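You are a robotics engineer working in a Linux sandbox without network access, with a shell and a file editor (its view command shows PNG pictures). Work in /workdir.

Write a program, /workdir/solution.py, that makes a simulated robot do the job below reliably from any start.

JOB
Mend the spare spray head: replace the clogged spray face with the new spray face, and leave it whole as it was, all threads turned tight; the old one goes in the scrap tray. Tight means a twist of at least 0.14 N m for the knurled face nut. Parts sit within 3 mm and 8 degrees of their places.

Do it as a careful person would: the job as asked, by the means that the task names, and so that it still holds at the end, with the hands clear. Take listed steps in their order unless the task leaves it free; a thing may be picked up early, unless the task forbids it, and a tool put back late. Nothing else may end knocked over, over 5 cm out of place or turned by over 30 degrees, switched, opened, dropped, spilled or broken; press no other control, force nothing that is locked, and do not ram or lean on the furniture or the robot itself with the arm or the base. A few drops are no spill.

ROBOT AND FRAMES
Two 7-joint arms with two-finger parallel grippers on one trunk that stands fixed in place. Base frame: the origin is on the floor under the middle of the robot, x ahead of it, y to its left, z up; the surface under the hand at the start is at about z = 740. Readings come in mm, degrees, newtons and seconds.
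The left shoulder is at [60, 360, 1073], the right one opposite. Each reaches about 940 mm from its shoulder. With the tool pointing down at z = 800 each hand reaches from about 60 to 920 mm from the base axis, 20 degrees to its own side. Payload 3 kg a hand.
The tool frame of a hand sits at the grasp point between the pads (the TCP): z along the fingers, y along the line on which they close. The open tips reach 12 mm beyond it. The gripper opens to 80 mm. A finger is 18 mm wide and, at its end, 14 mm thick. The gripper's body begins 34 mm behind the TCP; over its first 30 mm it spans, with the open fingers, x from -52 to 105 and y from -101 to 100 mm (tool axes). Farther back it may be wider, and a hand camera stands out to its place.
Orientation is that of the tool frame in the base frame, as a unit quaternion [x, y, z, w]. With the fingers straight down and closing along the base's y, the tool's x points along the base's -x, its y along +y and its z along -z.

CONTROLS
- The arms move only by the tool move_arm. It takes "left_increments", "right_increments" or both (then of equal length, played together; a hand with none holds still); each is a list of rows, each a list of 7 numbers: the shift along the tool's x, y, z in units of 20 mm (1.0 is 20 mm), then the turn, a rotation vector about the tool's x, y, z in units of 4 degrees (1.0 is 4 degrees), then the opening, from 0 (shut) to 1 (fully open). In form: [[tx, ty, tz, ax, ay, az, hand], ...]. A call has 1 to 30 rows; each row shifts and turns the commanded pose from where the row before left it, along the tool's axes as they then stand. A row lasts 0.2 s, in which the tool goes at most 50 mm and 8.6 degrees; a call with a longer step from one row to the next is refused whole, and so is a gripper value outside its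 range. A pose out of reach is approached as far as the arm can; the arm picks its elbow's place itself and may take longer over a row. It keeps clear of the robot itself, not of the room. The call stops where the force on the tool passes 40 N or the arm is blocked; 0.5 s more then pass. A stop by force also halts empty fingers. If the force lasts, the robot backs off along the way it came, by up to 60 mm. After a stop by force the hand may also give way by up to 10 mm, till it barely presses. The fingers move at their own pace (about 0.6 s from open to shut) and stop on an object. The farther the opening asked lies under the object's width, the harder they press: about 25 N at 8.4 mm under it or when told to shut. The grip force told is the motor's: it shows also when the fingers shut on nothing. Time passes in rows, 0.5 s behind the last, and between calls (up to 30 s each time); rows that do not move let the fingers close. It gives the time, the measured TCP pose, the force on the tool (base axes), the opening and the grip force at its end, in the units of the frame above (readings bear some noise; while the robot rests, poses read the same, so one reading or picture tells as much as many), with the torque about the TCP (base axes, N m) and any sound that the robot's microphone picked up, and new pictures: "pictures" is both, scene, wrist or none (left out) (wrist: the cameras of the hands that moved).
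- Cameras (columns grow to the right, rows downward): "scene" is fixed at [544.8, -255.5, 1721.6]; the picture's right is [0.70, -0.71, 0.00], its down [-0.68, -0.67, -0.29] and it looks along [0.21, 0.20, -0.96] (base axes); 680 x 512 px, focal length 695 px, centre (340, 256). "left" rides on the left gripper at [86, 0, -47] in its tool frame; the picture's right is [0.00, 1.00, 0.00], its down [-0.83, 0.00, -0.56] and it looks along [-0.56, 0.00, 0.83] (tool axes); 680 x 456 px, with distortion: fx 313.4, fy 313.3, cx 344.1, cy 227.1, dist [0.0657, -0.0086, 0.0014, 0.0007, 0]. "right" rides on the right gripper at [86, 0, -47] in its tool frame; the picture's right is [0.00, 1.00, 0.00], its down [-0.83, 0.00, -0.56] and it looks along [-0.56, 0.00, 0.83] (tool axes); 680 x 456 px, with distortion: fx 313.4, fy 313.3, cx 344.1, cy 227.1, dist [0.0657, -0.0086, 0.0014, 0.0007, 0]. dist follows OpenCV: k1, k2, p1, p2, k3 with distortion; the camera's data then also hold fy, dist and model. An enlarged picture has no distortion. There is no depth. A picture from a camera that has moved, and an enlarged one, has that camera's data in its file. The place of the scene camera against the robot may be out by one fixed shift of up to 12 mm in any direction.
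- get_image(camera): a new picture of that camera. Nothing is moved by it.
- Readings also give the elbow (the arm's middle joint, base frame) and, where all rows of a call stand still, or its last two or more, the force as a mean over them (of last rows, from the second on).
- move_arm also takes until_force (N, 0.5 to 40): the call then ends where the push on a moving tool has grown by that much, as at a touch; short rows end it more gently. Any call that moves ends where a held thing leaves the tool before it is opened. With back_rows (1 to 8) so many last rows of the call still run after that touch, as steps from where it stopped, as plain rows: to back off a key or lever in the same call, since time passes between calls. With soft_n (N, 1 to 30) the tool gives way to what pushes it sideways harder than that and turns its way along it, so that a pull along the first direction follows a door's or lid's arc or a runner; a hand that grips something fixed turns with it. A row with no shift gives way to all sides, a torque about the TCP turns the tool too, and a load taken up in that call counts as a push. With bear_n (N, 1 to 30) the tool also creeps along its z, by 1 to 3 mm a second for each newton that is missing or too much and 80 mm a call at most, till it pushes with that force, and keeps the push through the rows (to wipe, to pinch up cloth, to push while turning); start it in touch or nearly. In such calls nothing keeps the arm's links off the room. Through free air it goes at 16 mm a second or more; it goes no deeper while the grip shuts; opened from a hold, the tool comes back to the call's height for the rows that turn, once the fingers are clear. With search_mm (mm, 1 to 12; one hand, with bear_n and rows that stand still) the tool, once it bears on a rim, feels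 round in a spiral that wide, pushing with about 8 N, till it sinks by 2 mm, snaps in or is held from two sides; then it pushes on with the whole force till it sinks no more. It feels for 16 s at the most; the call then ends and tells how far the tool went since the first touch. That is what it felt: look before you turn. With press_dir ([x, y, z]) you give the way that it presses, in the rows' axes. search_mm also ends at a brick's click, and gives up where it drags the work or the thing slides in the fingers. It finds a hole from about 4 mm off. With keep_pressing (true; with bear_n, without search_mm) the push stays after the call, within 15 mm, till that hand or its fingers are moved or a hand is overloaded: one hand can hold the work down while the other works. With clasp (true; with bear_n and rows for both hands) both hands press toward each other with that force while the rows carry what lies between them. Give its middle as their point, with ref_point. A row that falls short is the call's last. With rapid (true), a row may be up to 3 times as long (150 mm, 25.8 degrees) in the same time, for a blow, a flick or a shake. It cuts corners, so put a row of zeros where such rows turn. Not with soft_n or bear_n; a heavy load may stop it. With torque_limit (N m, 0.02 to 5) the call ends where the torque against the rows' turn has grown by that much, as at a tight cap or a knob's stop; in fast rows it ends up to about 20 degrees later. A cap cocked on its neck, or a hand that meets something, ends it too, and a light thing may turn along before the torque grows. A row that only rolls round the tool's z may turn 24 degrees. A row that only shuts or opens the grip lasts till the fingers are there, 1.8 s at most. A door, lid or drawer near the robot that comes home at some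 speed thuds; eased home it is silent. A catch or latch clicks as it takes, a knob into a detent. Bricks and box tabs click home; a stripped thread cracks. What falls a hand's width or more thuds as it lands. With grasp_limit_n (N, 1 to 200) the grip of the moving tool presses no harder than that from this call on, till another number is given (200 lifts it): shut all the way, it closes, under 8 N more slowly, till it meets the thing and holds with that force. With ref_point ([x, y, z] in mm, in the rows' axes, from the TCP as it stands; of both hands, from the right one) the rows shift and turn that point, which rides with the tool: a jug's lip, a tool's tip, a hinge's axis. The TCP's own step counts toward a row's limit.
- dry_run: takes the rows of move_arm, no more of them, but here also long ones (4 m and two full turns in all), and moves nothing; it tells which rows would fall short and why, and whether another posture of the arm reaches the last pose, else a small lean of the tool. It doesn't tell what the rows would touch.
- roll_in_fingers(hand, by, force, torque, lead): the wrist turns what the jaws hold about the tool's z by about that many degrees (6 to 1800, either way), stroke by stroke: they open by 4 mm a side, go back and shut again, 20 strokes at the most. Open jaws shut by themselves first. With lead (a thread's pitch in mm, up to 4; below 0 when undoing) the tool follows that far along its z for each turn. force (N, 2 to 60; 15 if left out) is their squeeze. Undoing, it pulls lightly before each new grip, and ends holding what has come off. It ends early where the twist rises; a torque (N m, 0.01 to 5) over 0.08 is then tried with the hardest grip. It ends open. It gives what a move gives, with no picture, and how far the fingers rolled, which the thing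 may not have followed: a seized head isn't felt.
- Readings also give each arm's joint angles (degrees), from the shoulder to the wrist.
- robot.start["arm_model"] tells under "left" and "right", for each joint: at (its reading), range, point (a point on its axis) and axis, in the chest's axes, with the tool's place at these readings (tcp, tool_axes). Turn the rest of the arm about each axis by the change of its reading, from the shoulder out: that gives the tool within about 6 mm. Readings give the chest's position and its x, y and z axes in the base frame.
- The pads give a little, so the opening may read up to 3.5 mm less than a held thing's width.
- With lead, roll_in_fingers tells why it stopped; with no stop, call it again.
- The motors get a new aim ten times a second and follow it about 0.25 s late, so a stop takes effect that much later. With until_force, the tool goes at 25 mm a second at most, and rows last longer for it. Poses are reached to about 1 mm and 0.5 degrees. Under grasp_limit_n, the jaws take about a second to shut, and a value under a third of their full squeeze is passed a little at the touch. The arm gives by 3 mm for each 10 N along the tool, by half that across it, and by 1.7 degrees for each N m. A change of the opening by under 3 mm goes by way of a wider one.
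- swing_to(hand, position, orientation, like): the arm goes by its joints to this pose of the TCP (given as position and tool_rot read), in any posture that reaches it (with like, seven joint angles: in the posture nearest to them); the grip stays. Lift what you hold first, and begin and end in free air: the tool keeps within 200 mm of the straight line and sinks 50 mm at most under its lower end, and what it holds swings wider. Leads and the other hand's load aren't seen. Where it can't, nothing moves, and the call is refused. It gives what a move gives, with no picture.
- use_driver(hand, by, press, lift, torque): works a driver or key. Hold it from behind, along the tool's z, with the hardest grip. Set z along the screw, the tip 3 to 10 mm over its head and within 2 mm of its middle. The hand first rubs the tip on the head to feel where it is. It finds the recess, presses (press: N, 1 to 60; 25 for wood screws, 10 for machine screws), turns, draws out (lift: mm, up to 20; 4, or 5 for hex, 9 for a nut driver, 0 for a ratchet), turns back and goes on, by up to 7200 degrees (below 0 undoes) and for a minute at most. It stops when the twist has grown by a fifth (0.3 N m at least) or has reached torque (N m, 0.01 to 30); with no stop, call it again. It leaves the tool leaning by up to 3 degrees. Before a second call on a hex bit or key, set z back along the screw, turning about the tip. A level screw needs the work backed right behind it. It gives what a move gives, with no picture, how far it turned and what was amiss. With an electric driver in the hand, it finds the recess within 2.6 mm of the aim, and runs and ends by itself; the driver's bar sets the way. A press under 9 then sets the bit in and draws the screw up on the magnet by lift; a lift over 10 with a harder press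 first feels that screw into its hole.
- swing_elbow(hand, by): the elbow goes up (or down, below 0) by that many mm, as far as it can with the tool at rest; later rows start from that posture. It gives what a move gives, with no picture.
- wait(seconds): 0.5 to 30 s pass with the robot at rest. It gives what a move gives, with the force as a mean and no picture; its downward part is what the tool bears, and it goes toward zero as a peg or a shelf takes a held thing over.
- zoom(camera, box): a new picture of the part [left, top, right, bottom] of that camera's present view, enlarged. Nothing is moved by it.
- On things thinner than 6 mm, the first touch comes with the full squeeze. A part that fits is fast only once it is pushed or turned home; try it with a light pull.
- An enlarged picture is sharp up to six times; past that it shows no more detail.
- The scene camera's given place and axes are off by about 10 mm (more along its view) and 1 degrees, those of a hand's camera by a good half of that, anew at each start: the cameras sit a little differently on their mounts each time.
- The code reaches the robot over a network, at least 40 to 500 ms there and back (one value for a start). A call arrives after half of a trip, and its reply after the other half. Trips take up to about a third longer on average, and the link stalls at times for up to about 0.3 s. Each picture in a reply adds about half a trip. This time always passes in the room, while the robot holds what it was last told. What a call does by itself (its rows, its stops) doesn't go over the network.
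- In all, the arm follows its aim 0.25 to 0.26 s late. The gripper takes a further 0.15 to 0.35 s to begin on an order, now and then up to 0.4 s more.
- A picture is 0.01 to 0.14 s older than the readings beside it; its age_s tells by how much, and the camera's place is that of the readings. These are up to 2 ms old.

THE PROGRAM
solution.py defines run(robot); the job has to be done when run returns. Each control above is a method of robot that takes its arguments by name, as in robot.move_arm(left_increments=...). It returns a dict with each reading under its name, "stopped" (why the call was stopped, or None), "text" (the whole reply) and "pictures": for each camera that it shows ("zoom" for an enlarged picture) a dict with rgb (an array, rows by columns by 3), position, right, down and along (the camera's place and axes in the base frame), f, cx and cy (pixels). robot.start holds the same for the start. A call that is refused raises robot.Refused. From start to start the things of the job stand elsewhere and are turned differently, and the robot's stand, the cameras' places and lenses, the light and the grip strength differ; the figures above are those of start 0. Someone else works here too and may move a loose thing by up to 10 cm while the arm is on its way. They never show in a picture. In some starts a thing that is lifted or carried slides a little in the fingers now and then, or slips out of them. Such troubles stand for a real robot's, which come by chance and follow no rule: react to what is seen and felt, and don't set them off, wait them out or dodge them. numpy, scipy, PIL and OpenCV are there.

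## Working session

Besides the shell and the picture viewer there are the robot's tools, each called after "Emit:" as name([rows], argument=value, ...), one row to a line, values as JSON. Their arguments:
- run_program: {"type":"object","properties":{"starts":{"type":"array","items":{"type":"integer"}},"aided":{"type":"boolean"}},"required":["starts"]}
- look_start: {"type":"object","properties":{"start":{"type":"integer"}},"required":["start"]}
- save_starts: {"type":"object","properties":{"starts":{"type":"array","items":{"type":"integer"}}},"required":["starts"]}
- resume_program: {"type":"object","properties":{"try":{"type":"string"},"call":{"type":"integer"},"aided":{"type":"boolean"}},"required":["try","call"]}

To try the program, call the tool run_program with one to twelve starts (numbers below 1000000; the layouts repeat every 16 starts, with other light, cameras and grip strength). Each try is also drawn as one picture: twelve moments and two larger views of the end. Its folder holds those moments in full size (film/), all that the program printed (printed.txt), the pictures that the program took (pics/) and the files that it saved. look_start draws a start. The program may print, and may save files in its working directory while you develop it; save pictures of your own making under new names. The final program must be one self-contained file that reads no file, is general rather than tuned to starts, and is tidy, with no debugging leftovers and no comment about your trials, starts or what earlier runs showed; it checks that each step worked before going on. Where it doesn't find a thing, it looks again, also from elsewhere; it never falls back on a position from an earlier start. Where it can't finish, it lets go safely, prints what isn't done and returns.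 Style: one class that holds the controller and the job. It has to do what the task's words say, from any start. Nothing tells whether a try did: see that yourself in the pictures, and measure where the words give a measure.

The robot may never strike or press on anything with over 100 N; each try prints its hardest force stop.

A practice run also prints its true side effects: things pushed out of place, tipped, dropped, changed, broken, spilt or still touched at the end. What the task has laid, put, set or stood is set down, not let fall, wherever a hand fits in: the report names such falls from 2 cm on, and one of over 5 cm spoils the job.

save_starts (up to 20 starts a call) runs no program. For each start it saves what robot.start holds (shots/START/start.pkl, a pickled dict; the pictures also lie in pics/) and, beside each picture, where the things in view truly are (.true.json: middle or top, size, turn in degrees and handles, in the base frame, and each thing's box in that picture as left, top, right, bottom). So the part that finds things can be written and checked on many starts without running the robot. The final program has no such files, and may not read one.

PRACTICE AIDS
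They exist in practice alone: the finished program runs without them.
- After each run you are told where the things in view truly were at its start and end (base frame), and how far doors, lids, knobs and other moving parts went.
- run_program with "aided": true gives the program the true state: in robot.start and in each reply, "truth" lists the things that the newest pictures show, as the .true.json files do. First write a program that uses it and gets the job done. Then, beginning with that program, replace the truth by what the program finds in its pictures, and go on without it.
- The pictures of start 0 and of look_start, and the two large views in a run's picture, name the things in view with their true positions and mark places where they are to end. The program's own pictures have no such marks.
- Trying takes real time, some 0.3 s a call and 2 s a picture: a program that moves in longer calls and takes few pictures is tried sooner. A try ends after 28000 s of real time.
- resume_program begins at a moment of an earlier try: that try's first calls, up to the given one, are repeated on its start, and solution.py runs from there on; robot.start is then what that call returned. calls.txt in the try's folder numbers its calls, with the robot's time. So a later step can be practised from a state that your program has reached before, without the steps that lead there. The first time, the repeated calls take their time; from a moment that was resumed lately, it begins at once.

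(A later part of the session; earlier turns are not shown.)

```bash
cd /workdir; cat src/c_motion.py src/d_look.py
```

```text
    # ------------------------------------------------------------------ reach and room

    @staticmethod
    def from_shoulder(hand, point):
        return point - SHOULDER * [1, SIDE[hand], 1]

    def bearing(self, hand, point):
        x, y, _ = self.from_shoulder(hand, point)
        return np.degrees(np.arctan2(y, x))

    def attitude(self, point, wrist, lean=0.0):
        """The tool's orientation at a point, by the last joint's angle and the lean of its tip outward."""
        bearing = self.bearing(self.hand, point)
        return (Rotation.from_rotvec(self.heading(bearing - 90) * lean, degrees=True)
                * self.spin(bearing + SIDE[self.hand] * wrist) * DOWN)

    def lean_and_yaw(self, turn):
        lean = self.turn_onto(-UP, turn.apply(UP))
        return lean.as_rotvec(degrees=True), (lean.inv() * turn * DOWN.inv()).as_rotvec(degrees=True)[2]

    def wrist_angle(self, hand, position, turn):
        """About where the last joint stands at a pose."""
        angle = SIDE[hand] * (self.lean_and_yaw(turn)[1] - self.bearing(hand, position))
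        return (angle - WRIST_MIDDLE + 180) % 360 - 180 + WRIST_MIDDLE

    def wrist_place(self, hand, position, turn):
        along = turn.apply(UP)
        outward = np.cross(np.cross(along, self.from_shoulder(hand, position - WRIST_BACK * along)), along)
        return position - WRIST_BACK * along - WRIST_ASIDE * outward / norm(outward)

    def reaches(self, hand, position, turn):
        stretch = norm(self.from_shoulder(hand, self.wrist_place(hand, position, turn)))
        span = WRIST_SPAN - 0.6 * self.angle_between(turn.apply(UP), -UP)
        return 250 < stretch < WRIST_REACH and abs(self.wrist_angle(hand, position, turn) - WRIST_MIDDLE) < span

    def body_points(self, hand, position, turn):
        """Points on the gripper's body and on the wrist at a pose."""
        return np.r_[position + turn.apply(GRIPPER_BODY),
                     self.circles([(-55, 30), (-35, 65)], self.wrist_place(hand, position, turn), UP, 10)]

    def hand_points(self, hand, position, turn, opening):
        """Points on the whole hand and on its load at a pose."""
        finger = [(0, FINGER_TIP), (7, FINGER_TIP), (14, FINGER_TIP), (0, 0), (16, 0), (20, -12), (28, -24)]
        fingers = [(x, side * (opening / 2 + y), z) for x, side, (y, z) in product((-9, 0, 9), (-1, 1), finger)]
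        points = [position + turn.apply(fingers), self.body_points(hand, position, turn)]
        if self.load:
            points.append(self.circles(self.load.part.profile[[0, -1]], position + turn.apply(self.load.offset),
                                       turn.apply(self.load.axis), 16))
        return np.concatenate(points)

    def obstacles(self, skip=None):
        """What stands on the table, as rounded boxes: rows of x, y, yaw, half length, half width, radius, top."""
        boxes = []

        def add(origin, yaw, along, across, height, radius=0):
            middle = origin + np.mean(along) * self.heading(yaw) + np.mean(across) * self.heading(yaw + 90)
            boxes.append([*middle[:2], yaw, np.ptp(along) / 2, np.ptp(across) / 2, radius, TABLE_Z + height])

        if self.plate:
            add(self.head, self.plate.yaw, (-50, 130), (-55, 55), 12)
            add(self.head, self.plate.yaw, (0, 130), (-46, -20), 45)
            add(self.head, self.plate.yaw, (0, 125), (-18, 18), 60)
            add(self.head, self.plate.yaw, (58, 88), (-29, 29), 68)
            add(self.head, 0, (0, 0), (0, 0), 111 if self.nut.on_head else 102, 30)
        for dish, (length, width), height in ((self.tray, TRAY, 32), (self.pan, PAN, 14)):
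            for side in (-1, 1) if dish else ():
                add(dish.at, dish.yaw, side * (length / 2 - np.array([0, 6])), (-width / 2, width / 2), height)
                add(dish.at, dish.yaw, (-length / 2, length / 2), side * (width / 2 - np.array([0, 6])), height)
        for height in range(0, 270, 30) if self.leaflet else ():
            add(self.leaflet.at, self.leaflet.yaw, (0.73 * height, 220), (-LEAFLET_WIDTH / 2 - 15, LEAFLET_WIDTH / 2 + 15),
                height + 30)
        for part in self.parts:
            if part is not skip and not part.on_head and part.at is not None and not self.holds(part):
                add(part.at, 0, (0, 0), (0, 0), part.at[2] + self.depth(part, part.axis) - TABLE_Z, part.radius + 2)
        return np.array(boxes).reshape(-1, 7)

    @staticmethod
    def depth(part, axis):
        """How far a part reaches below its middle."""
        return part.half * abs(axis[2]) + part.radius * norm(axis[:2])

    @staticmethod
    def gaps(points, boxes):
        """The level distance of each point from each box."""
        offset = (points[:, 0, None] - boxes[:, 0] + 1j * (points[:, 1, None] - boxes[:, 1]))
        offset *= np.exp(-1j * np.radians(boxes[:, 2]))
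        along, across = abs(offset.real) - boxes[:, 3], abs(offset.imag) - boxes[:, 4]
        outside = np.hypot(np.maximum(along, 0), np.maximum(across, 0))
        return outside + np.minimum(np.maximum(along, across), 0) - boxes[:, 5]

    def clearance(self, points, boxes):
        return np.maximum(self.gaps(points, boxes), points[:, 2, None] - boxes[:, 6]).min(initial=100)

    def within(self, thing, size, point, margin=0):
        """Whether a point lies over a rectangle, by a margin."""
        if thing is None:
            return False
        return bool(np.all(abs(self.spin(-thing.yaw).apply(point - thing.at)[:2]) < np.array(size) / 2 - margin))

    def floor_at(self, point):
        """The height of what a thing lies on at a point."""
        if self.within(self.plate, PLATE, point):
            return TABLE_Z + 12
        return TABLE_Z + 4 * (self.within(self.tray, TRAY, point) or self.within(self.pan, PAN, point))

    # ------------------------------------------------------------------ moving

    def reading(self, name):
        return self.state[f"{self.hand}_{name}"]

    def pose(self):
        return np.array(self.reading("position")), Rotation.from_quat(self.reading("tool_rot"))

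    @property
    def load(self):
        """What the working hand holds: the part, with its offset and axis in the tool frame."""
        return self.loads[self.hand]

    def holds(self, part):
        return any(load and load.part is part for load in self.loads.values())

    def play(self, rows, **options):
        """Plays rows of mm and degrees in the tool frame, and tells whether they were stopped."""
        rows = [[*map(float, row / [20, 20, 20, 4, 4, 4]), self.opening[self.hand] / 80] for row in rows]
        for first in range(0, len(rows), 30):
            self.state = self.robot.move_arm(**{f"{self.hand}_increments": rows[first:first + 30]}, pictures="none",
                                             grasp_limit_n=SQUEEZE, **options)
            self.heard += str(self.state.get("heard", ""))
            self.check_load()
            if self.state["stopped"]:
                return True
        return False

    def check_load(self):
        """Notes where the load is, and raises LookupError if it has left the fingers."""
        if self.load:
            part, (position, turn) = self.load.part, self.pose()
            part.at, part.axis = position + turn.apply(self.load.offset), turn.apply(self.load.axis)
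            if self.reading("opening") < 0.7 * 2 * part.radius:
                self.loads[self.hand], part.sure = None, False
                raise LookupError(f"the {part.name} has left the fingers")

    def follow(self, poses, step=40.0, hold=0, **options):
        """Goes through (position, turn) pairs in straight lines."""
        rows, (here, turn) = [], self.pose()
        for there, next_turn in poses:
            twist = (turn.inv() * next_turn).as_rotvec(degrees=True)
            count = int(max(1, np.ceil(norm(there - here) / step), np.ceil(norm(twist) / 8)))
            for done in range(count):
                axes = turn * Rotation.from_rotvec(twist * done / count, degrees=True)
                rows.append(np.r_[axes.inv().apply(there - here), twist] / count)
            here, turn = there, next_turn
        return self.play(rows + [np.zeros(6)] * hold, **options)

    def rise(self, height, step=20.0, **options):
        position, turn = self.pose()
        return self.follow([(position + height * UP, turn)], step, **options)

    def back_off(self, way):
        position, turn = self.pose()
        self.follow([(position - way * turn.apply(UP), turn)], 20)

    def settle(self, position, turn, tolerance=0.8):
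        """Corrects the pose until it is within the tolerance or no longer improves."""
        for _ in range(6):
            here = self.pose()[0]
            if norm(position - here) < tolerance or self.follow([(here + 0.75 * (position - here), turn)], 10):
                return

    def roll(self, angle, lead=PITCH, **options):
        count = int(max(1, np.ceil(abs(angle) / 24)))
        return self.play([np.array([0, 0, lead * angle / 360, 0, 0, angle]) / count] * count, **options)

    def set_grip(self, opening):
        if opening:
            self.loads[self.hand] = None
        self.opening[self.hand] = opening
        self.play([np.zeros(6)])

    def press(self, force, rows=8, **options):
        """Bears straight down with a force."""
        down = self.pose()[1].inv().apply(-UP)
        self.play([np.zeros(6)] * rows, bear_n=force, press_dir=down.tolist(), **options)

    def travel(self, target, turn):
        """Goes to a pose over what stands on the table, and carries a load no higher than it must."""
        hand, (start, start_turn), boxes = self.hand, self.pose(), self.obstacles()
        (first_lean, first_yaw), (lean, yaw) = self.lean_and_yaw(start_turn), self.lean_and_yaw(turn)
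        swing = (SIDE[hand] * (self.wrist_angle(hand, target, turn) - self.reading("joint angles")[6])
                 + self.bearing(hand, target) - self.bearing(hand, start))
        yaw += 360 * round((first_yaw + swing - yaw) / 360)
        way = norm((target - start)[:2])
        count = int(max(1, np.ceil(way / 30), np.ceil((abs(yaw - first_yaw) + norm(lean - first_lean)) / 7.9)))
        path = [(start + share * (target - start),
                 Rotation.from_rotvec(first_lean + share * (lean - first_lean), degrees=True)
                 * self.spin(first_yaw + share * (yaw - first_yaw)) * DOWN) for share in np.linspace(0, 1, count + 1)]
        heights = []
        for position, axes in path:
            points = self.hand_points(hand, position, axes, self.reading("opening") if self.load else 80)
            floor = np.where(self.gaps(points, boxes) < 18, boxes[:, 6] + 10, 0).max(axis=1, initial=0)
            floor = np.maximum(floor, TABLE_Z + (40 if self.load or way < 60 else 125))
            heights.append(position[2] + max(0, (floor - points[:, 2]).max()))
        if count > 1:
            heights = [max(heights[max(0, i - 1):i + 2]) for i in range(count + 1)]
            path = [(np.r_[position[:2], height], axes) for (position, axes), height in zip(path, heights)]
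        path = [pose for pose in [*path, (target, turn)] if norm(pose[0] - start) > 1 or pose[1] is not path[0][1]]
        if self.follow(path, 32 if self.load else 45):
            self.rise(40)
            raise LookupError("something is in the hand's way")
        if norm(self.pose()[0] - target) > 15:
            raise LookupError("the hand does not get to its place")

    def switch(self, hand):
        """Goes on with that hand, and takes the other out of its way."""
        if hand != self.hand:
            self.rest()
            self.hand = hand

    def rest(self):
        """Takes the empty hand out of the way, with the arm in an easy posture."""
        if self.pose()[1].apply(UP)[2] > -0.5:
            self.back_off(60)
        self.opening[self.hand], place = 80, REST * [1, SIDE[self.hand], 1]
        self.travel(place, DOWN)
        if abs(self.reading("joint angles")[2]) > 45:
            with suppress(self.robot.Refused):
                self.state = self.robot.swing_to(hand=self.hand, position=place.tolist(), orientation=DOWN.as_quat().tolist(),
                                                 like=list(self.robot.start[f"{self.hand}_joint angles"]))

    # ------------------------------------------------------------------ looking

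    def look(self, point=None, size=45):
        """A view from the hand's camera: the whole, or enlarged to size mm around a point."""
        if point is None:
            return self.as_view(self.robot.get_image(camera=self.hand)["pictures"][self.hand], self.hand)
        (position, turn), lens = self.pose(), self.lens[self.hand]
        local = (turn.inv().apply(point - position) - CAMERA_AT) @ CAMERA_AXES - self.mount[self.hand][:3]
        ray = local[:2] / local[2]
        pixel = np.array([lens["cx"], lens["cy"]]) + lens["f"] * ray * (1 + lens["dist"][0] * ray @ ray)
        whole = np.array(lens["rgb"].shape[1::-1])
        half = whole * np.clip(size * lens["f"] / local[2] / whole[1], 0.084, 0.49)
        pixel = np.clip(pixel, half, whole - half)
        box = [int(edge) for edge in (*(pixel - half), *(pixel + half))]
        return self.as_view(self.robot.zoom(camera=self.hand, box=box)["pictures"]["zoom"], self.hand)

    def hover(self, point, distance, wrist=None, aside=0.0):
        """Points the open hand at a place from a distance, leaning no more than its reach asks for."""
        if wrist is None:
            wrist = np.clip(self.wrist_angle(self.hand, *self.pose()), WRIST_MIDDLE - 120, WRIST_MIDDLE + 120)
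        self.opening[self.hand], boxes = 80, self.obstacles()
        for farther, lean in product((0, 40, 80, 160), (0, 10, 20, 30, 40)):
            turn = self.attitude(point, wrist, lean)
            position = point + turn.apply([0, aside, -distance - farther])
            if (self.reaches(self.hand, position, turn)
                    and self.clearance(self.hand_points(self.hand, position, turn, 80), boxes) > 15):
                return self.travel(position, turn)
        raise LookupError("a place is too far off to look at")

    def nearest_hand(self, point):
        return min(HANDS, key=lambda hand: norm(self.from_shoulder(hand, point)))

    def survey(self, attempt):
        """Views of the whole table, from other places at each attempt."""
        views = []
        for hand in sorted(HANDS, key=lambda hand: hand != self.hand):
            self.switch(hand)
            self.opening[hand] = 80
            self.travel(VANTAGES[attempt % len(VANTAGES)] * [1, SIDE[hand], 1], DOWN)
            views.append(self.look())
        return views

    def map_table(self, views):
        self.leaflet = self.find_leaflet(views, self.plate) or self.leaflet
        self.tray = self.find_tray(views) or self.tray
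        self.pan = self.find_pan(views) or self.pan
        self.rough = self.find_rough(views)

    def set_head(self, at):
        self.head, self.head_lost = at, False
        self.plate.at = np.r_[at[:2], TABLE_Z] + HEAD_ON_PLATE * self.heading(self.plate.yaw)
        for part in self.parts:
            if part.on_head:
                part.at, part.axis = at + part.seat * UP, UP

    def read_head(self, near):
        """The head's place by the face on it, or by its gasket where it is bare; None if it is not seen."""
        view = self.look(near, 45)
        if not (self.old.on_head or self.new.on_head):
            return self.read_gasket(view, near)
        face = self.read_holes(view, near)
        return np.r_[face.at[:2], near[2]] if face and abs(face.at[2] - near[2]) < 15 else None

    def find_head(self):
        """Finds the valve's plate, and the head at one of its ends. Gives the views of the table."""
        for attempt in range(len(VANTAGES)):
            views = self.survey(attempt)
            plate = self.find_plate(views)
            if plate is None:
                continue
            self.leaflet = self.find_leaflet(views, plate) or self.leaflet
            middle = np.r_[plate.at[:2], FACE_TOP_Z]
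            self.switch(self.nearest_hand(middle))
            self.hover(middle, 100, 0)
            for end in (-1, 1):
                head = self.read_head(middle + end * HEAD_ON_PLATE * self.heading(plate.yaw))
                if head is not None:
                    plate.yaw += 180 * ((head - middle) @ self.heading(plate.yaw) > 0)
                    self.plate = plate
                    self.set_head(head)
                    return views
        raise RuntimeError("the spray head is not found")

    def measure_head(self):
        """Measures the head again from where the hand is."""
        head = self.read_head(self.head)
        if head is None:
            self.head_lost = True
            raise LookupError("the spray head is not where it was")
        self.set_head(head)

    def calibrate(self):
        """Solves how the hand's camera sits on its mount, from the old face's holes seen from several sides."""
        hand, faces = self.hand, []
        for distance, wrist, aside in ((70, 30, 0), (140, -30, 70), (140, -100, -70), (70, -150, 0)):
            self.hover(self.head, distance, wrist, aside)
            face = self.read_holes(self.look(self.head, 42), self.head)
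            if face and norm(face.at - self.head) < 30:
                faces.append(face)
        if len(faces) < 3:
            self.head_lost = True
            raise LookupError("the spray head is not where it was")

        def misses(x):
            self.mount[hand], rows = x[:6], []
            for face in faces:
                phase = x[8] + np.pi / 6 * round((face.pose[5] - x[8]) / (np.pi / 6))
                holes = self.hole_places(np.r_[x[6:8], FACE_TOP_Z, 0, 0, phase])[face.index]
                rows.append((self.project(face.view, holes) - face.pixels) / self.scale(face.view, self.head))
            return np.r_[np.concatenate(rows).ravel(), 0.1 * x[:6] / [6, 6, 6, 0.6, 0.6, 0.6]]

        x = least_squares(misses, np.r_[np.zeros(6), self.head[:2], faces[0].pose[5]], x_scale="jac").x
        if np.std(misses(x)) > 0.3:
            self.mount[hand] = np.zeros(6)
            raise LookupError("the views of the spray head do not agree")
        self.set_head(np.r_[x[6:8], FACE_TOP_Z])

    def read_face(self, view, part, near):
        """Notes a face's pose if it shows its holes in a view; tells whether it does."""
        face = self.read_holes(view, near + part.half * UP)
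        if face is None or face.tint != part.tint:
            return False
        self.note_pose(part, face.at - part.half * face.axis, face.axis)
        return True

    def note_pose(self, part, at, axis):
        """Notes how a part lies; what is nearly flat is flat."""
        flat = abs(axis[2]) > np.cos(np.arctan(2.5 / part.radius))
        part.at, part.axis = at.copy(), UP * np.sign(axis[2]) if flat else axis
        resting = self.floor_at(at) + self.depth(part, part.axis)
        if abs(at[2] - resting) < 2:
            part.at[2] = resting

    def read_part(self, part):
        """Measures a loose part again, from where the hand is; tells whether it still lies about as noted."""
        view = self.look(part.at, part.radius + 28)
        if part.is_face and part.axis[2] > 0.5:
            return self.read_face(view, part, part.at)
        border = self.border(view, part, part.at)
        if border is None:
            return False
        fit = self.fit_outline(part, [(view, border)], part.at, part.axis, [10, 10, 0.05, 0.2, 0.2, 10])
        if fit.fit < 0.65 or norm(fit.at - part.at) > 8:
            return False
        part.at, part.axis = fit.at, part.axis if self.lies_flat(part) else fit.axis
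        return True

    def examine(self, part, near):
        """Measures a loose part near a place, in any pose, from two sides; tells whether it is there."""
        if not self.reaches(self.hand, near + 100 * UP, self.attitude(near, 0, 20)):
            self.switch(self.nearest_hand(near))
        borders, way = [], np.sign(self.wrist_angle(self.hand, *self.pose()) - WRIST_MIDDLE)
        for wrist, size in ((60, 45), (-60, 35)):
            self.hover(near, 115, WRIST_MIDDLE + way * wrist)
            view = self.look(near, part.radius + size)
            if part.is_face and self.read_face(view, part, near):
                return True
            border = self.border(view, part, near)
            if border is None:
                return False
            borders.append((view, border))
            near = self.on_level(view, border.mean(axis=0)[None], near[2])[0]
        axes = [-UP] if part is self.new else [-UP if part.is_face else UP, *map(self.heading, (0, 45, 90, 135))]
        fit = min((self.fit_outline(part, borders, self.crossing(borders), axis, [10, 10, 10, 60, 60, 60])
                   for axis in axes), key=lambda fit: fit.miss)
        if fit.fit < 0.6 or not TABLE_Z < fit.at[2] < FACE_TOP_Z + 50:
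            return False
        self.note_pose(part, fit.at, fit.axis)
        if self.lies_flat(part):
            part.axis = UP if not part.is_face and self.top_is_up(view, part) else -UP
        return True

    def likely_spots(self, part):
        """Places where a loose part may be: where it was last, round about, on the head, and all over the table."""
        if part.at is not None:
            last = np.r_[part.at[:2], TABLE_Z + part.half]
            yield last
            yield from self.likely_places(part, [self.look()], 2)
            if norm((last - self.head)[:2]) < 100:
                yield self.head
        for attempt in range(len(VANTAGES)):
            views = self.survey(attempt)
            self.map_table(views)
            yield from self.likely_places(part, views)

    def locate(self, part):
        if not any(self.examine(part, place) for place in self.likely_spots(part)):
            raise RuntimeError(f"the {part.name} is not found")
        part.sure = True

    def measure_load(self):
        """Looks whether the load has slid in the fingers, and notes how it lies now."""
        load, (position, turn) = self.load, self.pose()
        part, found = load.part, None
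        view = self.look(part.at, part.radius + 16)
        if part.is_face:
            face = self.read_holes(view, part.at + part.half * part.axis)
            found = face and Record(at=face.at - part.half * face.axis, axis=face.axis, fit=1)
        elif (border := self.border(view, part, part.at, within=10)) is not None:
            found = self.fit_outline(part, [(view, border)], part.at, part.axis, [3, 0.3, 3, 0.5, 8, 0.5], turn)
            if found.fit > 0.5 and norm(found.at - part.at) < 4 and self.angle_between(found.axis, part.axis) < 9:
                return
        if found and found.fit > 0.5:
            load.offset, load.axis = turn.inv().apply(found.at - position), turn.inv().apply(found.axis)
            self.check_load()
        elif self.doubted is not part:
            self.doubted = part
            raise LookupError(f"the {part.name} lies askew in the fingers")
        self.doubted = None
```

```bash
cd /workdir; cat src/e_job.py src/z_tail.py
```

```text
    # ------------------------------------------------------------------ taking and setting down

    def best_of(self, choices, boxes, least=1.0):
        """The choice of hand, pose and opening that is in reach and has most room for its cost; or None."""
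        best, most = None, -np.inf
        for choice in sorted(choices, key=lambda choice: choice.cost):
            pose = choice.hand, choice.position, choice.turn
            if 20 - choice.cost <= most:
                break
            if (self.reaches(*pose) and self.reaches(choice.hand, choice.position + 60 * UP, choice.turn)
                    and self.body_points(*pose)[:, 2].min() > TABLE_Z + 5):
                choice.room = min(20, self.clearance(self.hand_points(*pose, choice.opening), boxes))
                worth = (choice.room + 3 * min(0, choice.room - 4) - choice.cost
                         - abs(self.wrist_angle(*pose) - WRIST_MIDDLE) / 40)
                if choice.room > least and worth > most:
                    best, most = choice, worth
        return best

    @staticmethod
    def jaw_for(part, play=20):
        return min(80, 2 * part.radius + play)

    @staticmethod
    def lies_flat(part):
        return abs(part.axis[2]) > 0.99

    def leaning(self, yaw, lean):
        """The tool's orientation by its yaw and its lean about the jaws' line, which lifts the camera."""
        return self.spin(yaw) * DOWN * Rotation.from_euler("y", lean, degrees=True)

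    @staticmethod
    def lean_for(axis):
        """The lean that stands an axis, given in the tool frame, on end."""
        return (90 - np.degrees(np.arctan2(axis[0], axis[2]))) % 180 - 90

    def plan_grasp(self, part, wanted):
        """How to take a loose part: best along its axis and with the wanted hand, and not as was blocked before."""
        floor, flat = part.at[2] - self.depth(part, part.axis), self.lies_flat(part)
        boxes, choices = self.obstacles(skip=part), []
        yaws = range(0, 360, 10) if flat else np.degrees(np.arctan2(part.axis[1], part.axis[0])) + np.array([0, 180])
        for yaw, lean in product(yaws, range(-35, 36 if flat else 56, 5)):
            turn = self.leaning(yaw, lean)
            tips = FINGER_TIP * np.cos(np.radians(lean)) + 9 * abs(np.sin(np.radians(lean)))
            position = part.at + (part.grip * UP if flat else -4 * turn.apply(UP))
            position[2] = max(position[2], floor + tips + 1.2)
            askew = self.lean_for(turn.inv().apply(part.axis))
            blocked = sum(norm(position - place) < 15 and abs(turn.apply([0, 1, 0]) @ across) > 0.96
                          for place, across in self.blocked)
            for hand, play in product(HANDS, (20, 10)):
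                cost = (14 * (hand != wanted or abs(askew) > 4) + abs(askew - 9 * (not flat)) / 2
                        + 7 * (play == 10) + 30 * blocked)
                choices.append(Record(cost=cost, hand=hand, position=position, turn=turn,
                                      opening=self.jaw_for(part, play)))
        return self.best_of(choices, boxes[boxes[:, 6] > floor + 3], least=-8)

    def close_on(self, part):
        self.set_grip(0)
        if abs(self.reading("opening") + 0.8 - 2 * part.radius) > 3:
            self.set_grip(self.jaw_for(part))
            self.back_off(40)
            raise LookupError(f"the fingers missed the {part.name}")
        position, turn = self.pose()
        self.loads[self.hand] = Record(part=part, offset=turn.inv().apply(part.at - position) * [1, 0, 1],
                                       axis=turn.inv().apply(part.axis))

    def reach_round(self, part, position, turn, opening=None):
        """Lowers the open fingers round a part."""
        self.opening[self.hand] = opening or self.jaw_for(part)
        above = np.r_[position[:2], part.at[2] + self.depth(part, part.axis) + FINGER_TIP + 8]
        if self.follow([(above, turn)], 12) or self.follow([(position + UP, turn)], 5, until_force=5):
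            self.blocked.append((position, turn.apply([0, 1, 0])))
            self.rise(40)
            raise LookupError(f"the fingers met something at the {part.name}")
        self.settle(position, turn)

    def pick_up(self, part, wanted):
        """Takes a loose part up, with the wanted hand if that can be done."""
        for _ in range(4):
            if not part.sure:
                self.locate(part)
            grasp, before = self.plan_grasp(part, wanted), part.at
            if grasp is None:
                raise RuntimeError(f"no hand can get at the {part.name}")
            self.switch(grasp.hand)
            self.opening[self.hand] = 80
            self.travel(grasp.position + 60 * UP, grasp.turn)
            part.sure = self.read_part(part)
            if part.sure and norm(part.at - before) < 4:
                self.reach_round(part, grasp.position + (part.at - before) * [1, 1, 0], grasp.turn, grasp.opening)
                self.close_on(part)
                part.sure = self.lies_flat(part)
                self.rise(30)
                return
        raise LookupError(f"the {part.name} does not stay in its place")

    def put_poses(self, place, cost=0.0):
        """The ways to set the load down at a place, as nearly level as the gripper's body allows."""
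        part, level, choices = self.load.part, self.lean_for(self.load.axis), []
        present = self.lean_and_yaw(self.pose()[1])[1]
        leans = {np.clip(level, -least, most) for least, most in ((35, 50), (24, 42), (15, 30))}
        for yaw, lean in product(range(-180, 180, 20), leans):
            turn = self.leaning(present + yaw, lean)
            middle = np.r_[place[:2], self.floor_at(place) + self.depth(part, turn.apply(self.load.axis))]
            choices.append(Record(cost=cost + abs(yaw) / 30 + abs(lean - level), hand=self.hand, turn=turn,
                                  position=middle - turn.apply(self.load.offset), opening=self.jaw_for(part, 14)))
        return choices

    def set_down(self, put):
        """Lowers the load by feel at a planned pose and lets go; tells whether it found its floor there."""
        part = self.load.part
        self.travel(put.position + 42 * UP, put.turn)
        if not self.follow([(put.position + 12 * UP, put.turn)], 5, until_force=4):
            self.follow([(put.position - 8 * UP, put.turn)], 2, until_force=3)
        if self.pose()[0][2] > put.position[2] + 14:
            self.rise(40)
            return False
        self.set_grip(put.opening)
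        part.sure = part.sure and abs(part.axis[2]) > 0.95
        part.at, part.axis = np.r_[part.at[:2], self.floor_at(part.at) + part.half], UP * np.sign(part.axis[2])
        self.rise(50)
        return True

    def park(self, hands=()):
        """Sets the load down on plain table nearby, where this hand and the given ones reach it upright."""
        part = self.load.part
        for _ in range(3):
            boxes = self.obstacles()
            plain = cv2.distanceTransform((~self.rough).astype(np.uint8), cv2.DIST_L2, 3) * MAP_STEP
            spots = np.c_[MAP[::10, ::10].reshape(-1, 2), np.full((MAP_CELLS // 10) ** 2, TABLE_Z)]
            room = np.minimum(plain[::10, ::10].ravel(), self.gaps(spots, boxes).min(axis=1))
            stretch = np.max([norm(self.from_shoulder(hand, spots)[:, :2], axis=1) for hand in (self.hand, *hands)], axis=0)
            cost = (norm(spots - part.at, axis=1) / 25 + np.maximum(0, 90 - room) / 4
                    + np.maximum(0, stretch - 680) / 12 + np.maximum(0, 500 - spots[:, 0]) / 8)
            cost[(room < part.radius + 20) | (stretch > 770)] = np.inf
            choices = [choice for i in np.argsort(cost)[:25] if cost[i] < np.inf
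                       for choice in self.put_poses(spots[i], cost[i])]
            put = self.best_of(choices, boxes)
            if put is None:
                break
            if self.set_down(put):
                return
            self.rough |= norm(MAP - put.position[:2], axis=2) < 70
        raise RuntimeError(f"there is no room to set the {part.name} down")

    def point_across(self, middle, roll):
        """Turns the hand level, so that it points at a place between the two arms from 90 mm away."""
        side = SIDE[self.hand]
        self.travel(middle + [0, 200 * side, 0], DOWN)
        level = Rotation.from_euler("x", -90 * side, degrees=True) * DOWN
        if self.follow([(middle + [0, 120 * side, 0], level), (middle + [0, 90 * side, 0], level * self.spin(-roll * side))], 20):
            raise LookupError("something is in the hand's way")

    def turn_over(self):
        """Passes the load to the other hand, which takes it from the opposite end."""
        part, giver = self.load.part, self.hand
        self.point_across(np.array([self.head[0] - 180, -90 * SIDE[giver], TABLE_Z + 175]), 0)
        self.hand = OTHER[giver]
        self.opening[self.hand] = self.jaw_for(part)
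        self.point_across(part.at, 90)
        turn = self.pose()[1]
        grasp = part.at - turn.apply([0, 0, part.grip])
        if self.follow([(grasp - turn.apply([0, 0, 35]), turn)], 15) or self.follow([(grasp, turn)], 4, until_force=5):
            raise LookupError(f"the fingers met something at the {part.name}")
        self.settle(grasp, turn, 1.5)
        self.close_on(part)
        self.hand = giver
        self.set_grip(self.jaw_for(part))
        self.switch(OTHER[giver])

    def fetch(self, part):
        """Gets a loose part upright into the main hand. One that is out of its reach or on its side goes
        by way of the table, and one that is upside down by way of the other hand."""
        for _ in range(6):
            if not part.sure:
                self.locate(part)
            self.pick_up(part, OTHER[self.main] if part.axis[2] == -1 else self.main)
            if part.sure and self.angle_between(self.load.axis, UP) < 5:
                self.turn_over()
            if part.sure and self.angle_between(self.load.axis, -UP) < 5 and self.hand == self.main:
                return
            self.park(HANDS if part.sure and self.load.axis[2] > 0 else [self.main])
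        raise LookupError(f"the {part.name} does not get upright into the right hand")

    # ------------------------------------------------------------------ work on the head

    def over_head(self, wrist=0.0):
        """Brings the open main hand over the head, and measures the head."""
        self.switch(self.main)
        self.hover(self.head, 65, wrist)
        self.measure_head()

    def grip_on_head(self, part, wrist=0.0):
        self.over_head(wrist)
        self.reach_round(part, part.at + part.grip * UP, self.attitude(self.head, wrist))
        self.close_on(part)

    def comes_off(self):
        """Tries the held part with a light pull, and goes back if it is fast."""
        before = self.pose()[0][2]
        self.rise(3.5, 2, hold=3)
        if self.pose()[0][2] > before + 1.5 and self.reading("mean force")[2] > -3.5:
            return True
        self.rise(-3.5, 2)
        return False

    def grip_nut_anew(self, wrist, height):
        """Lets go of the nut, winds the wrist to that angle and grips it again at a height over its seat."""
        nut = self.nut
        self.set_grip(36)
        self.roll(SIDE[self.hand] * (self.wrist_angle(self.hand, *self.pose()) - wrist), lead=0)
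        nut.at = self.head + (nut.seat + height) * UP
        self.settle(nut.at + nut.grip * UP, self.attitude(self.head, wrist), 1.0)
        self.close_on(nut)

    def wound_for(self, way):
        """The wrist angle from which a stroke that tightens (1) or undoes (-1) begins."""
        return WRIST_MIDDLE + way * SIDE[self.main] * STROKE / 2

    def unscrew(self):
        self.grip_on_head(self.nut, self.wound_for(-1))
        for stroke in range(1, 17):
            self.roll(-STROKE)
            height = stroke * PITCH * STROKE / 360
            if height > THREAD - 1.5 and self.comes_off():
                return
            self.grip_nut_anew(self.wound_for(-1), min(height, THREAD))
        raise RuntimeError("the nut does not come off")

    def take_off(self, part):
        """Takes a part off the head and lifts it clear of the stud."""
        if part is self.nut:
            self.unscrew()
        else:
            self.grip_on_head(part)
            self.rise(10, 2)
        part.on_head = False
        self.rise(self.head[2] + STUD_TOP + 10 + part.half - part.at[2], 8)

    def lower_onto_head(self, part, wrist, entry, rest):
        """Brings the load over the head and lowers it by feel. Its underside meets the head at the
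        height entry if it is off the middle, and it comes to rest with its middle at the height rest."""
        self.travel(self.head + (88 if part is self.ring else 60) * UP, self.attitude(self.head, wrist))
        self.measure_head()
        self.measure_load()
        turn = self.turn_onto(part.axis, UP) * self.pose()[1]
        home = self.head + rest * UP - turn.apply(self.load.offset)
        rim = home + (entry + part.half - rest) * UP
        self.follow([(rim + 15 * UP, turn), (rim + 3 * UP, turn)], 10)
        self.settle(rim + 3 * UP, turn, 0.6)
        self.rise(home[2] - rim[2] - 6, 3, until_force=4)
        if self.pose()[0][2] > home[2] + 3:
            self.press(8, 3, search_mm=4)
        if self.pose()[0][2] > home[2] + 3:
            self.rise(rim[2] + 15 - self.pose()[0][2], 5)
            raise LookupError(f"the {part.name} does not go onto the head")

    def let_go_on_head(self, part):
        part.on_head = True
        self.set_grip(self.jaw_for(part))
        self.rise(self.head[2] + 40 - self.pose()[0][2])

    def tighten(self):
        """Turns the snug nut on in small steps until it is firm or the pads have slid over its knurl.
        Tells whether it bore the twist that makes it tight."""
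        twists, borne = [], 0.0
        while borne < FIRM and len(twists) < 26:
            self.roll(3)
            twists.append(self.reading("torque")[2])
            borne = max(borne, sum(twists[-3:]) / 3)
        return borne > TIGHT

    def screw_on(self):
        """Runs the nut down in quick strokes, and tightens it from where it resists."""
        for stroke in range(1, 17):
            height = max(0.0, THREAD - stroke * PITCH * STROKE / 360)
            if self.roll(STROKE, torque_limit=SNUG):
                self.grip_nut_anew(WRIST_MIDDLE, height)
                if self.tighten():
                    return
            self.grip_nut_anew(self.wound_for(1), height)
        raise LookupError("the nut does not get tight")

    def nut_height(self):
        """How far the nut stands over its seat, felt with the shut fingertips."""
        top = self.head + (self.nut.seat + self.nut.half + FINGER_TIP) * UP
        self.follow([(top + 12 * UP, self.pose()[1])])
        self.set_grip(0)
        self.rise(-16, 2, until_force=3)
        height = self.pose()[0][2] - top[2]
        self.rise(20)
        return height

    # ------------------------------------------------------------------ the job

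    def prepare(self, _):
        views = self.find_head()
        self.main = self.nearest_hand(self.head)
        for hand in sorted(HANDS, key=lambda hand: hand == self.main):
            self.switch(hand)
            self.calibrate()
        self.map_table(views)
        self.new.at = next(iter(self.likely_places(self.new, views)), None)
        self.new.sure = self.new.at is not None

    def draw_head_near(self):
        """Slides the valve a little nearer by its head, if the upright hand cannot reach that."""
        for _ in range(3):
            way = self.from_shoulder(self.main, self.head) * [1, 1, 0]
            beyond = norm(way) - EASY_REACH
            if beyond < 5:
                return
            if beyond > 42:
                break
            self.over_head()
            turn = self.attitude(self.head, 0, 5 + beyond / 3)
            self.reach_round(self.ring, self.ring.at + 3 * UP, turn)
            self.set_grip(0)
            self.follow([(self.pose()[0] - (beyond + 3) * way / norm(way), turn)], 3)
            self.set_grip(80)
            self.set_head(np.r_[self.pose()[0][:2], self.head[2]])
            self.rise(50)
            self.over_head()
        raise RuntimeError("the spray head is out of reach")

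    def strip(self, part):
        """Gets a part off the head and out of the way."""
        if part.on_head:
            self.draw_head_near()
            self.take_off(part)
        elif norm((part.at - self.head)[:2]) < 70 and part.at[2] > TABLE_Z + 50:
            self.pick_up(part, self.main)
        if self.load:
            self.park()

    def scrap(self, old):
        """Sets the old face down in the tray, by way of the table if only the other hand reaches that."""
        if self.tray is None:
            self.look_for_tray()
        hand = self.nearest_hand(self.tray.at)
        if old.on_head:
            self.take_off(old)
        elif self.within(self.tray, TRAY, old.at, 20) and self.plan_grasp(old, hand) is None:
            return
        else:
            self.pick_up(old, hand)
        put = self.plan_put_in_tray()
        if put is None:
            self.park([hand])
            self.pick_up(old, hand)
            put = self.plan_put_in_tray()
        if put is None or not self.set_down(put):
            self.tray = None
            raise LookupError("the way into the tray is not free")
        self.hover(old.at, 150)
        self.tray = self.find_tray([self.look()])
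        if not (self.read_part(old) and self.within(self.tray, TRAY, old.at, old.radius)):
            raise LookupError(f"the {old.name} is not seen in the tray")

    def plan_put_in_tray(self):
        inward = -self.heading(self.bearing(self.hand, self.tray.at))
        choices = [choice for shift in (0, 8, 16) for choice in self.put_poses(self.tray.at + shift * inward, shift / 4)]
        return self.best_of(choices, self.obstacles())

    def look_for_tray(self):
        for attempt in range(len(VANTAGES)):
            self.map_table(self.survey(attempt))
            if self.tray:
                return
        raise RuntimeError("the scrap tray is not found")

    def fit_face(self, new):
        if not new.on_head:
            self.fetch(new)
            self.lower_onto_head(new, 0, STUD_TOP, new.seat)
            self.press(10)
            self.let_go_on_head(new)
        self.over_head()

    def fit_ring(self, ring):
        self.fetch(ring)
        self.heard = ""
        self.lower_onto_head(ring, 0, 0, ring.seat)
        for force in (10, 16, 22):
            self.press(force)
            if "snap" in self.heard:
                return self.let_go_on_head(ring)
        self.rise(45, 5)
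        raise LookupError(f"the {ring.name} does not snap home")

    def fit_nut(self, nut):
        if nut.on_head:
            self.take_off(nut)
        else:
            self.fetch(nut)
        self.lower_onto_head(nut, self.wound_for(1), STUD_TOP, nut.seat + THREAD)
        self.press(3)
        nut.on_head = True
        self.rise(-1)
        self.screw_on()
        self.let_go_on_head(nut)
        if self.nut_height() > 1.5:
            raise LookupError("the nut is tight above its seat")

    def recover(self, part):
        """Frees the hands after a trouble, and finds the head and the part again."""
        holder = next((hand for hand in HANDS if self.loads[hand]), self.hand)
        self.hand = OTHER[holder]
        self.switch(holder)
        if self.load and self.load.part.on_head:
            self.let_go_on_head(self.load.part)
        elif self.load:
            self.park()
        if part and self.head_lost:
            self.map_table(self.find_head())
        if part and not part.on_head:
            self.locate(part)

    def attempt(self, step, part):
        for tried in range(TRIES):
            try:
                if tried:
                    self.recover(part)
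                return step(part)
            except LookupError as trouble:
                print(f"Trying again: {trouble}.")
        raise RuntimeError("it went wrong too often")

    def mend(self):
        steps = [("find the spray head", self.prepare, None),
                 ("take the nut off", self.strip, self.nut),
                 ("take the bumper ring off", self.strip, self.ring),
                 ("put the clogged face in the scrap tray", self.scrap, self.old),
                 ("fit the new face", self.fit_face, self.new),
                 ("fit the bumper ring", self.fit_ring, self.ring),
                 ("turn the nut tight", self.fit_nut, self.nut)]
        try:
            while steps:
                self.attempt(*steps[0][1:])
                steps.pop(0)
        except (RuntimeError, self.robot.Refused) as trouble:
            print(f"Stopped: {trouble}. Not done: {'; '.join(step[0] for step in steps)}.")
        self.withdraw()

    def withdraw(self):
        """Sets down whatever is held, and takes the hand clear of the work."""
        for leave in (lambda: self.recover(None), self.rest):
            try:
                leave()
            except (LookupError, RuntimeError, self.robot.Refused) as trouble:
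                print(f"While leaving: {trouble}.")


def run(robot):
    SprayHeadRepair(robot).mend()
```

```bash
cd /workdir; cat dev/wrap.py dev/tail.py dev/sum.sh dev/brief.sh; dev/sum.sh 016 | cut -c1-200 | head -80; ls runs/016_start28
```

```text
import time as _time, pickle as _pickle, traceback as _tb
np.set_printoptions(precision=1, suppress=True, linewidth=200)
def _r(x):
    if isinstance(x, Record): return getattr(x,'name',None) or '{'+' '.join(f'{k}={_r(v)}' for k,v in vars(x).items() if k in('at','axis','fit','miss','hand','position','room','yaw','score','tint'))+'}'
    if isinstance(x, np.ndarray): return (str(x.round(2).tolist()) if abs(x).max()<=1.001 else str(x.round(1).tolist())) if x.size<8 else 'arr'
    if isinstance(x, Rotation): return 'R'+str((x*DOWN.inv()).as_euler('xyz',degrees=True).round().tolist())
    if isinstance(x, (list,tuple)): return '['+','.join(_r(y) for y in x[:4])+']'
    if isinstance(x, (float,np.floating)): return f'{x:.2f}'
    return str(x)[:40]
class Dev(SprayHeadRepair):
    level=0; truth={}; nview=0; seen={}
    def __init__(self,robot):
        me=self
        class P:
            def __getattr__(_,n):
                f=getattr(robot,n)
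                if n not in('zoom','get_image','swing_to'): return f
                def g(**k):
                    r=f(**k); me.take_truth(r)
                    if n=='swing_to': me.note('SWING',r['time'],r[k['hand']+'_joint angles'],r['stopped'])
                    return r
                return g
        super().__init__(P())
    def note(self,*a): print(' '*self.level+' '.join(str(x) for x in a))
    def tr(self,*names):
        return ' '.join(f"{k[:9]}{[int(x) for x in t['centre']]}y{t['yaw']:.0f}t{t.get('tilt')}" for k,t in self.truth.items() if 'centre' in t and any(n in k for n in names))
    def take_truth(self,r):
        for t in r.get('truth',[]) or []:
            self.truth[t['name']]=t
            if 'centre' in t:
                o=Dev.seen.get(t['name']); Dev.seen[t['name']]=t
                if any(l and l.part.name==t['name'] for l in self.loads.values()): Dev.seen.pop(t['name'])
                elif o and norm(np.array(o['centre'])-t['centre'])>4: self.note('MOVED',t['name'],o['centre'],t['centre'],t['yaw']-o['yaw'],'tilt',t.get('tilt'))
        for l in self.loads.values():
            if l: Dev.seen.pop(l.part.name,None)
    def play(self,rows,**o):
        try: return super().play(rows,**o)
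        finally:
            L=self.state; h=self.hand; p,R=self.pose(); self.truth={}; self.take_truth(L)
            e=self.lean_and_yaw(R); e=[*e[0][:2],e[1]]
            ex=' | '.join(l[:150] for l in L['text'].split('\n') if not l.startswith(('time','left','right','chest','stops so far')))
            if 'heard' in L['text'] and 'heard' not in L: ex+=str(list(L))
            F=L.get(h+'_mean force',L[h+'_contact_force']); j=L[h+'_joint angles']
            names=[self.load.part.name[:7]] if self.load else []
            self.note(f". t{L['time']:.0f} n{len(rows)} {h[0]} {p[0]:.1f},{p[1]:.1f},{p[2]:.1f} e{e[0]:.1f},{e[1]:.1f},{e[2]:.0f} F{F[0]:.1f},{F[1]:.1f},{F[2]:.1f} Tz{L[h+'_torque'][2]} o{L[h+'_opening']} g{L[h+'_grasp_force']} j{j[2]:.0f},{j[3]:.0f},{j[4]:.0f},{j[5]:.0f},{j[6]:.0f} el{L[h+'_elbow'][2]:.0f} {ex} {self.tr(*names)}")
    def as_view(self,picture,hand):
        v=super().as_view(picture,hand); Dev.nview+=1
        _pickle.dump(dict(pic=picture,hand=hand,mount=self.mount[hand].copy(),grey=self.grey[hand],opening=self.opening[hand],pose=(self.pose()[0],self.pose()[1].as_quat()),truth=dict(self.truth)),open(f'v{Dev.nview:03d}.pkl','wb'))
        self.note('view',Dev.nview); return v
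def _wrap(name):
    f=getattr(Dev,name)
    def g(self,*a,**k):
        self.note('>',name,*[_r(x) for x in a if not (isinstance(x,Record) and hasattr(x,'rgb'))]); Dev.level+=1; t=_time.process_time()
        try: r=f(self,*a,**k)
        finally: Dev.level-=1
        extra=''
        if name in('read_part','examine'): extra=_r(a[0].at)+_r(a[0].axis)+' true '+self.tr(a[0].name[:7])
        if name in('measure_load','close_on'): extra='offset '+_r(self.load.offset)+_r(self.load.axis)+' at '+_r(self.load.part.at)+' true '+self.tr(self.load.part.name[:7])
        if name in('measure_head','calibrate'): extra=_r(self.head)+str(self.mount[self.hand].round(2).tolist())+' true '+self.tr('face','valve','ring','nut')
        if name=='map_table': extra=f'leaf{_r(self.leaflet)} tray{_r(self.tray)} pan{_r(self.pan)}'
        if r is not None or extra: self.note('<',name,_r(r),extra,f'cpu{_time.process_time()-t:.1f}')
        return r
    setattr(Dev,name,g)
def _wrap_all():
    for n in 'prepare find_head calibrate map_table measure_head read_part locate measure_load plan_grasp close_on pick_up set_down park fetch unscrew take_off lower_onto_head press fit_face fit_ring fit_nut tighten scrap comes_off fit_outline likely_places survey hover let_go_on_head draw_head_near nut_height recover screw_on turn_over point_across point_down examine find_tray'.split():
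        if hasattr(Dev,n): _wrap(n)

_wrap_all()
def run(robot):
    try: Dev(robot).mend()
    except Exception: print(_tb.format_exc())
#!/bin/bash
# summary of the runs with a prefix
for d in runs/$1_*; do echo "== $d $(grep -o ' t[0-9]* n' $d/printed.txt | tail -1)"; grep -E "Trying|Stopped|MOVED|While|Traceback|Error|thud|crack" $d/printed.txt | sed 's/.*heard: \([a-z]*\).*/heard \1/' | cut -c1-130
sed -n '/> tighten/,/< tighten/p' $d/printed.txt | grep -o "Tz[-0-9.]*\|< tighten [A-Za-z]*" | sed 's/Tz//' | tr '\n' ' '; sed -n '/> tighten/,/< tighten/p' $d/printed.txt | grep -o " g[0-9.]*" | tail -1 | tr '\n' ' ';  sed -n '/> tighten/,/< tighten/p' $d/printed.txt | grep -o "\]y[-0-9]*" | sed -n '1p;$p' | tr '\n' ' '; grep -o "< nut_height [-0-9.]*" $d/printed.txt; done
#!/bin/bash
# brief log: no plain moves
grep -v "^ *\. t[0-9]* n[0-9]* [lr] [^ ]* [^ ]* [^ ]* [^ ]* [^ ]* [^ ]* [^ ]* el[0-9]*  " runs/$1/printed.txt | grep -v "> hover\|> close_on\|> fit_outline\|> plan_grasp\|comes_off\|> measure_head\|stopped in row.*as much as was asked\|> likely" | sed 's/cpu[0-9.]*$//' | cut -c1-${2:-170}
== runs/016_start17  t402 n
0.08 0.09 0.08 0.15 0.11 0.18 0.17 0.31 < tighten True  g34.9 ]y-127 ]y-140 < nut_height -0.20
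== runs/016_start18  t525 n
Trying again: the clogged spray face has left the fingers.
0.06 0.11 0.11 0.16 0.18 0.16 0.24 0.25 < tighten True  g37.3 ]y-179 ]y168 < nut_height -0.20
== runs/016_start22  t589 n
Trying again: the bumper ring has left the fingers.
    MOVED new spray face [776.0, 37.0, 746.0] [775.0, 22.0, 746.0] 0.0 tilt 0
   MOVED new spray face [775.0, 22.0, 746.0] [774.0, -18.0, 746.0] 0.0 tilt 0
0.1 0.17 0.16 0.17 0.25 0.35 < tighten True  g32.5 ]y-90 ]y-103 < nut_height -0.10
== runs/016_start24  t471 n
0.12 0.11 0.07 0.17 0.06 0.11 0.08 0.04 -0.01 0.01 0.1 0.1 0.18 0.21 0.17 0.14 0.05 -0.01 0.03 0.08 0.13 0.19 0.15 0.11 0.11 0.09 < tighten True  g23.3 ]y-147 ]y-152 < nut_height -0.20
== runs/016_start25  t458 n
Trying again: the bumper ring has left the fingers.
Trying again: the knurled face nut has left the fingers.
0.23 0.2 0.15 0.14 0.17 0.09 0.05 0.05 0.02 0.19 0.29 0.2 < tighten True  g31.9 ]y-30 ]y-32 < nut_height -0.20
== runs/016_start28  t64 n
Stopped: the spray head is not found. Not done: find the spray head; take the nut off; take the bumper ring off; put the clogged f
== runs/016_start30  t573 n
0.16 0.12 0.0 0.02 0.06 0.03 0.06 -0.02 0.18 0.11 0.08 0.16 0.16 0.07 0.11 0.06 0.0 -0.03 0.12 0.08 0.14 0.11 0.05 0.08 0.0 -0.01 < tighten False 0.14 0.08 0.01 0.07 0.07 0.04 -0.01 0.09 0.14 0.19 0.1
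== runs/016_start35  t505 n
Trying again: the clogged spray face has left the fingers.
0.12 0.13 0.11 0.1 0.21 0.24 0.23 < tighten True  g27.0 ]y-177 ]y173 < nut_height -0.10
== runs/016_start37  t495 n
0.15 0.11 0.11 0.03 0.01 0.02 0.13 0.13 0.19 0.18 0.13 0.05 0.07 0.03 -0.01 0.0 0.13 0.2 0.16 0.19 0.11 0.16 0.1 0.04 0.1 0.03 < tighten True  g25.9 ]y-105 ]y-111 < nut_height -0.10
== runs/016_start44  t455 n
 MOVED spare spray valve [797.0, -91.0, 791.0] [783.0, -95.0, 791.0] 6.0 tilt 0
 MOVED bumper ring [805.0, -52.0, 820.0] [786.0, -56.0, 821.0] 0.0 tilt 1
 MOVED knurled face nut [805.0, -52.0, 840.0] [786.0, -55.0, 840.0] 6.0 tilt 0
 MOVED clogged spray face [805.0, -52.0, 824.0] [786.0, -55.0, 824.0] 6.0 tilt 0
   MOVED new spray face [560.0, 100.0, 746.0] [609.0, 150.0, 746.0] -3.0 tilt 0
Trying again: the fingers missed the new spray face.
0.09 0.07 0.21 0.2 0.16 0.27 < tighten True  g27.0 ]y-131 ]y-141 < nut_height 0.00
== runs/016_start48  t472 n
   MOVED bumper ring [540.0, -140.0, 754.0] [524.0, -159.0, 755.0] 0.0 tilt 2
    MOVED bumper ring [524.0, -159.0, 755.0] [492.0, -201.0, 754.0] -1.0 tilt 0
      MOVED bumper ring [492.0, -201.0, 754.0] [479.0, -217.0, 754.0] -1.0 tilt 0
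0.12 0.1 0.2 0.15 0.15 0.16 0.15 0.16 0.13 0.07 0.02 0.09 0.08 0.27 0.27 0.17 < tighten True  g26.1 ]y-127 ]y-138 < nut_height 0.00
== runs/016_start51  t642 n
Trying again: the fingers met something at the new spray face.
Trying again: the fingers met something at the new spray face.
Trying again: the fingers met something at the new spray face.
Trying again: the bumper ring has left the fingers.
0.09 0.05 0.14 0.17 0.2 0.26 < tighten True  g21.8 ]y-175 ]y172 < nut_height -0.30
calls.txt
film
film.png
pics
printed.txt
solution.py
v001.pkl
v002.pkl
v003.pkl
v004.pkl
v005.pkl
v006.pkl
v007.pkl
v008.pkl
v009.pkl
v010.pkl
v011.pkl
v012.pkl
```

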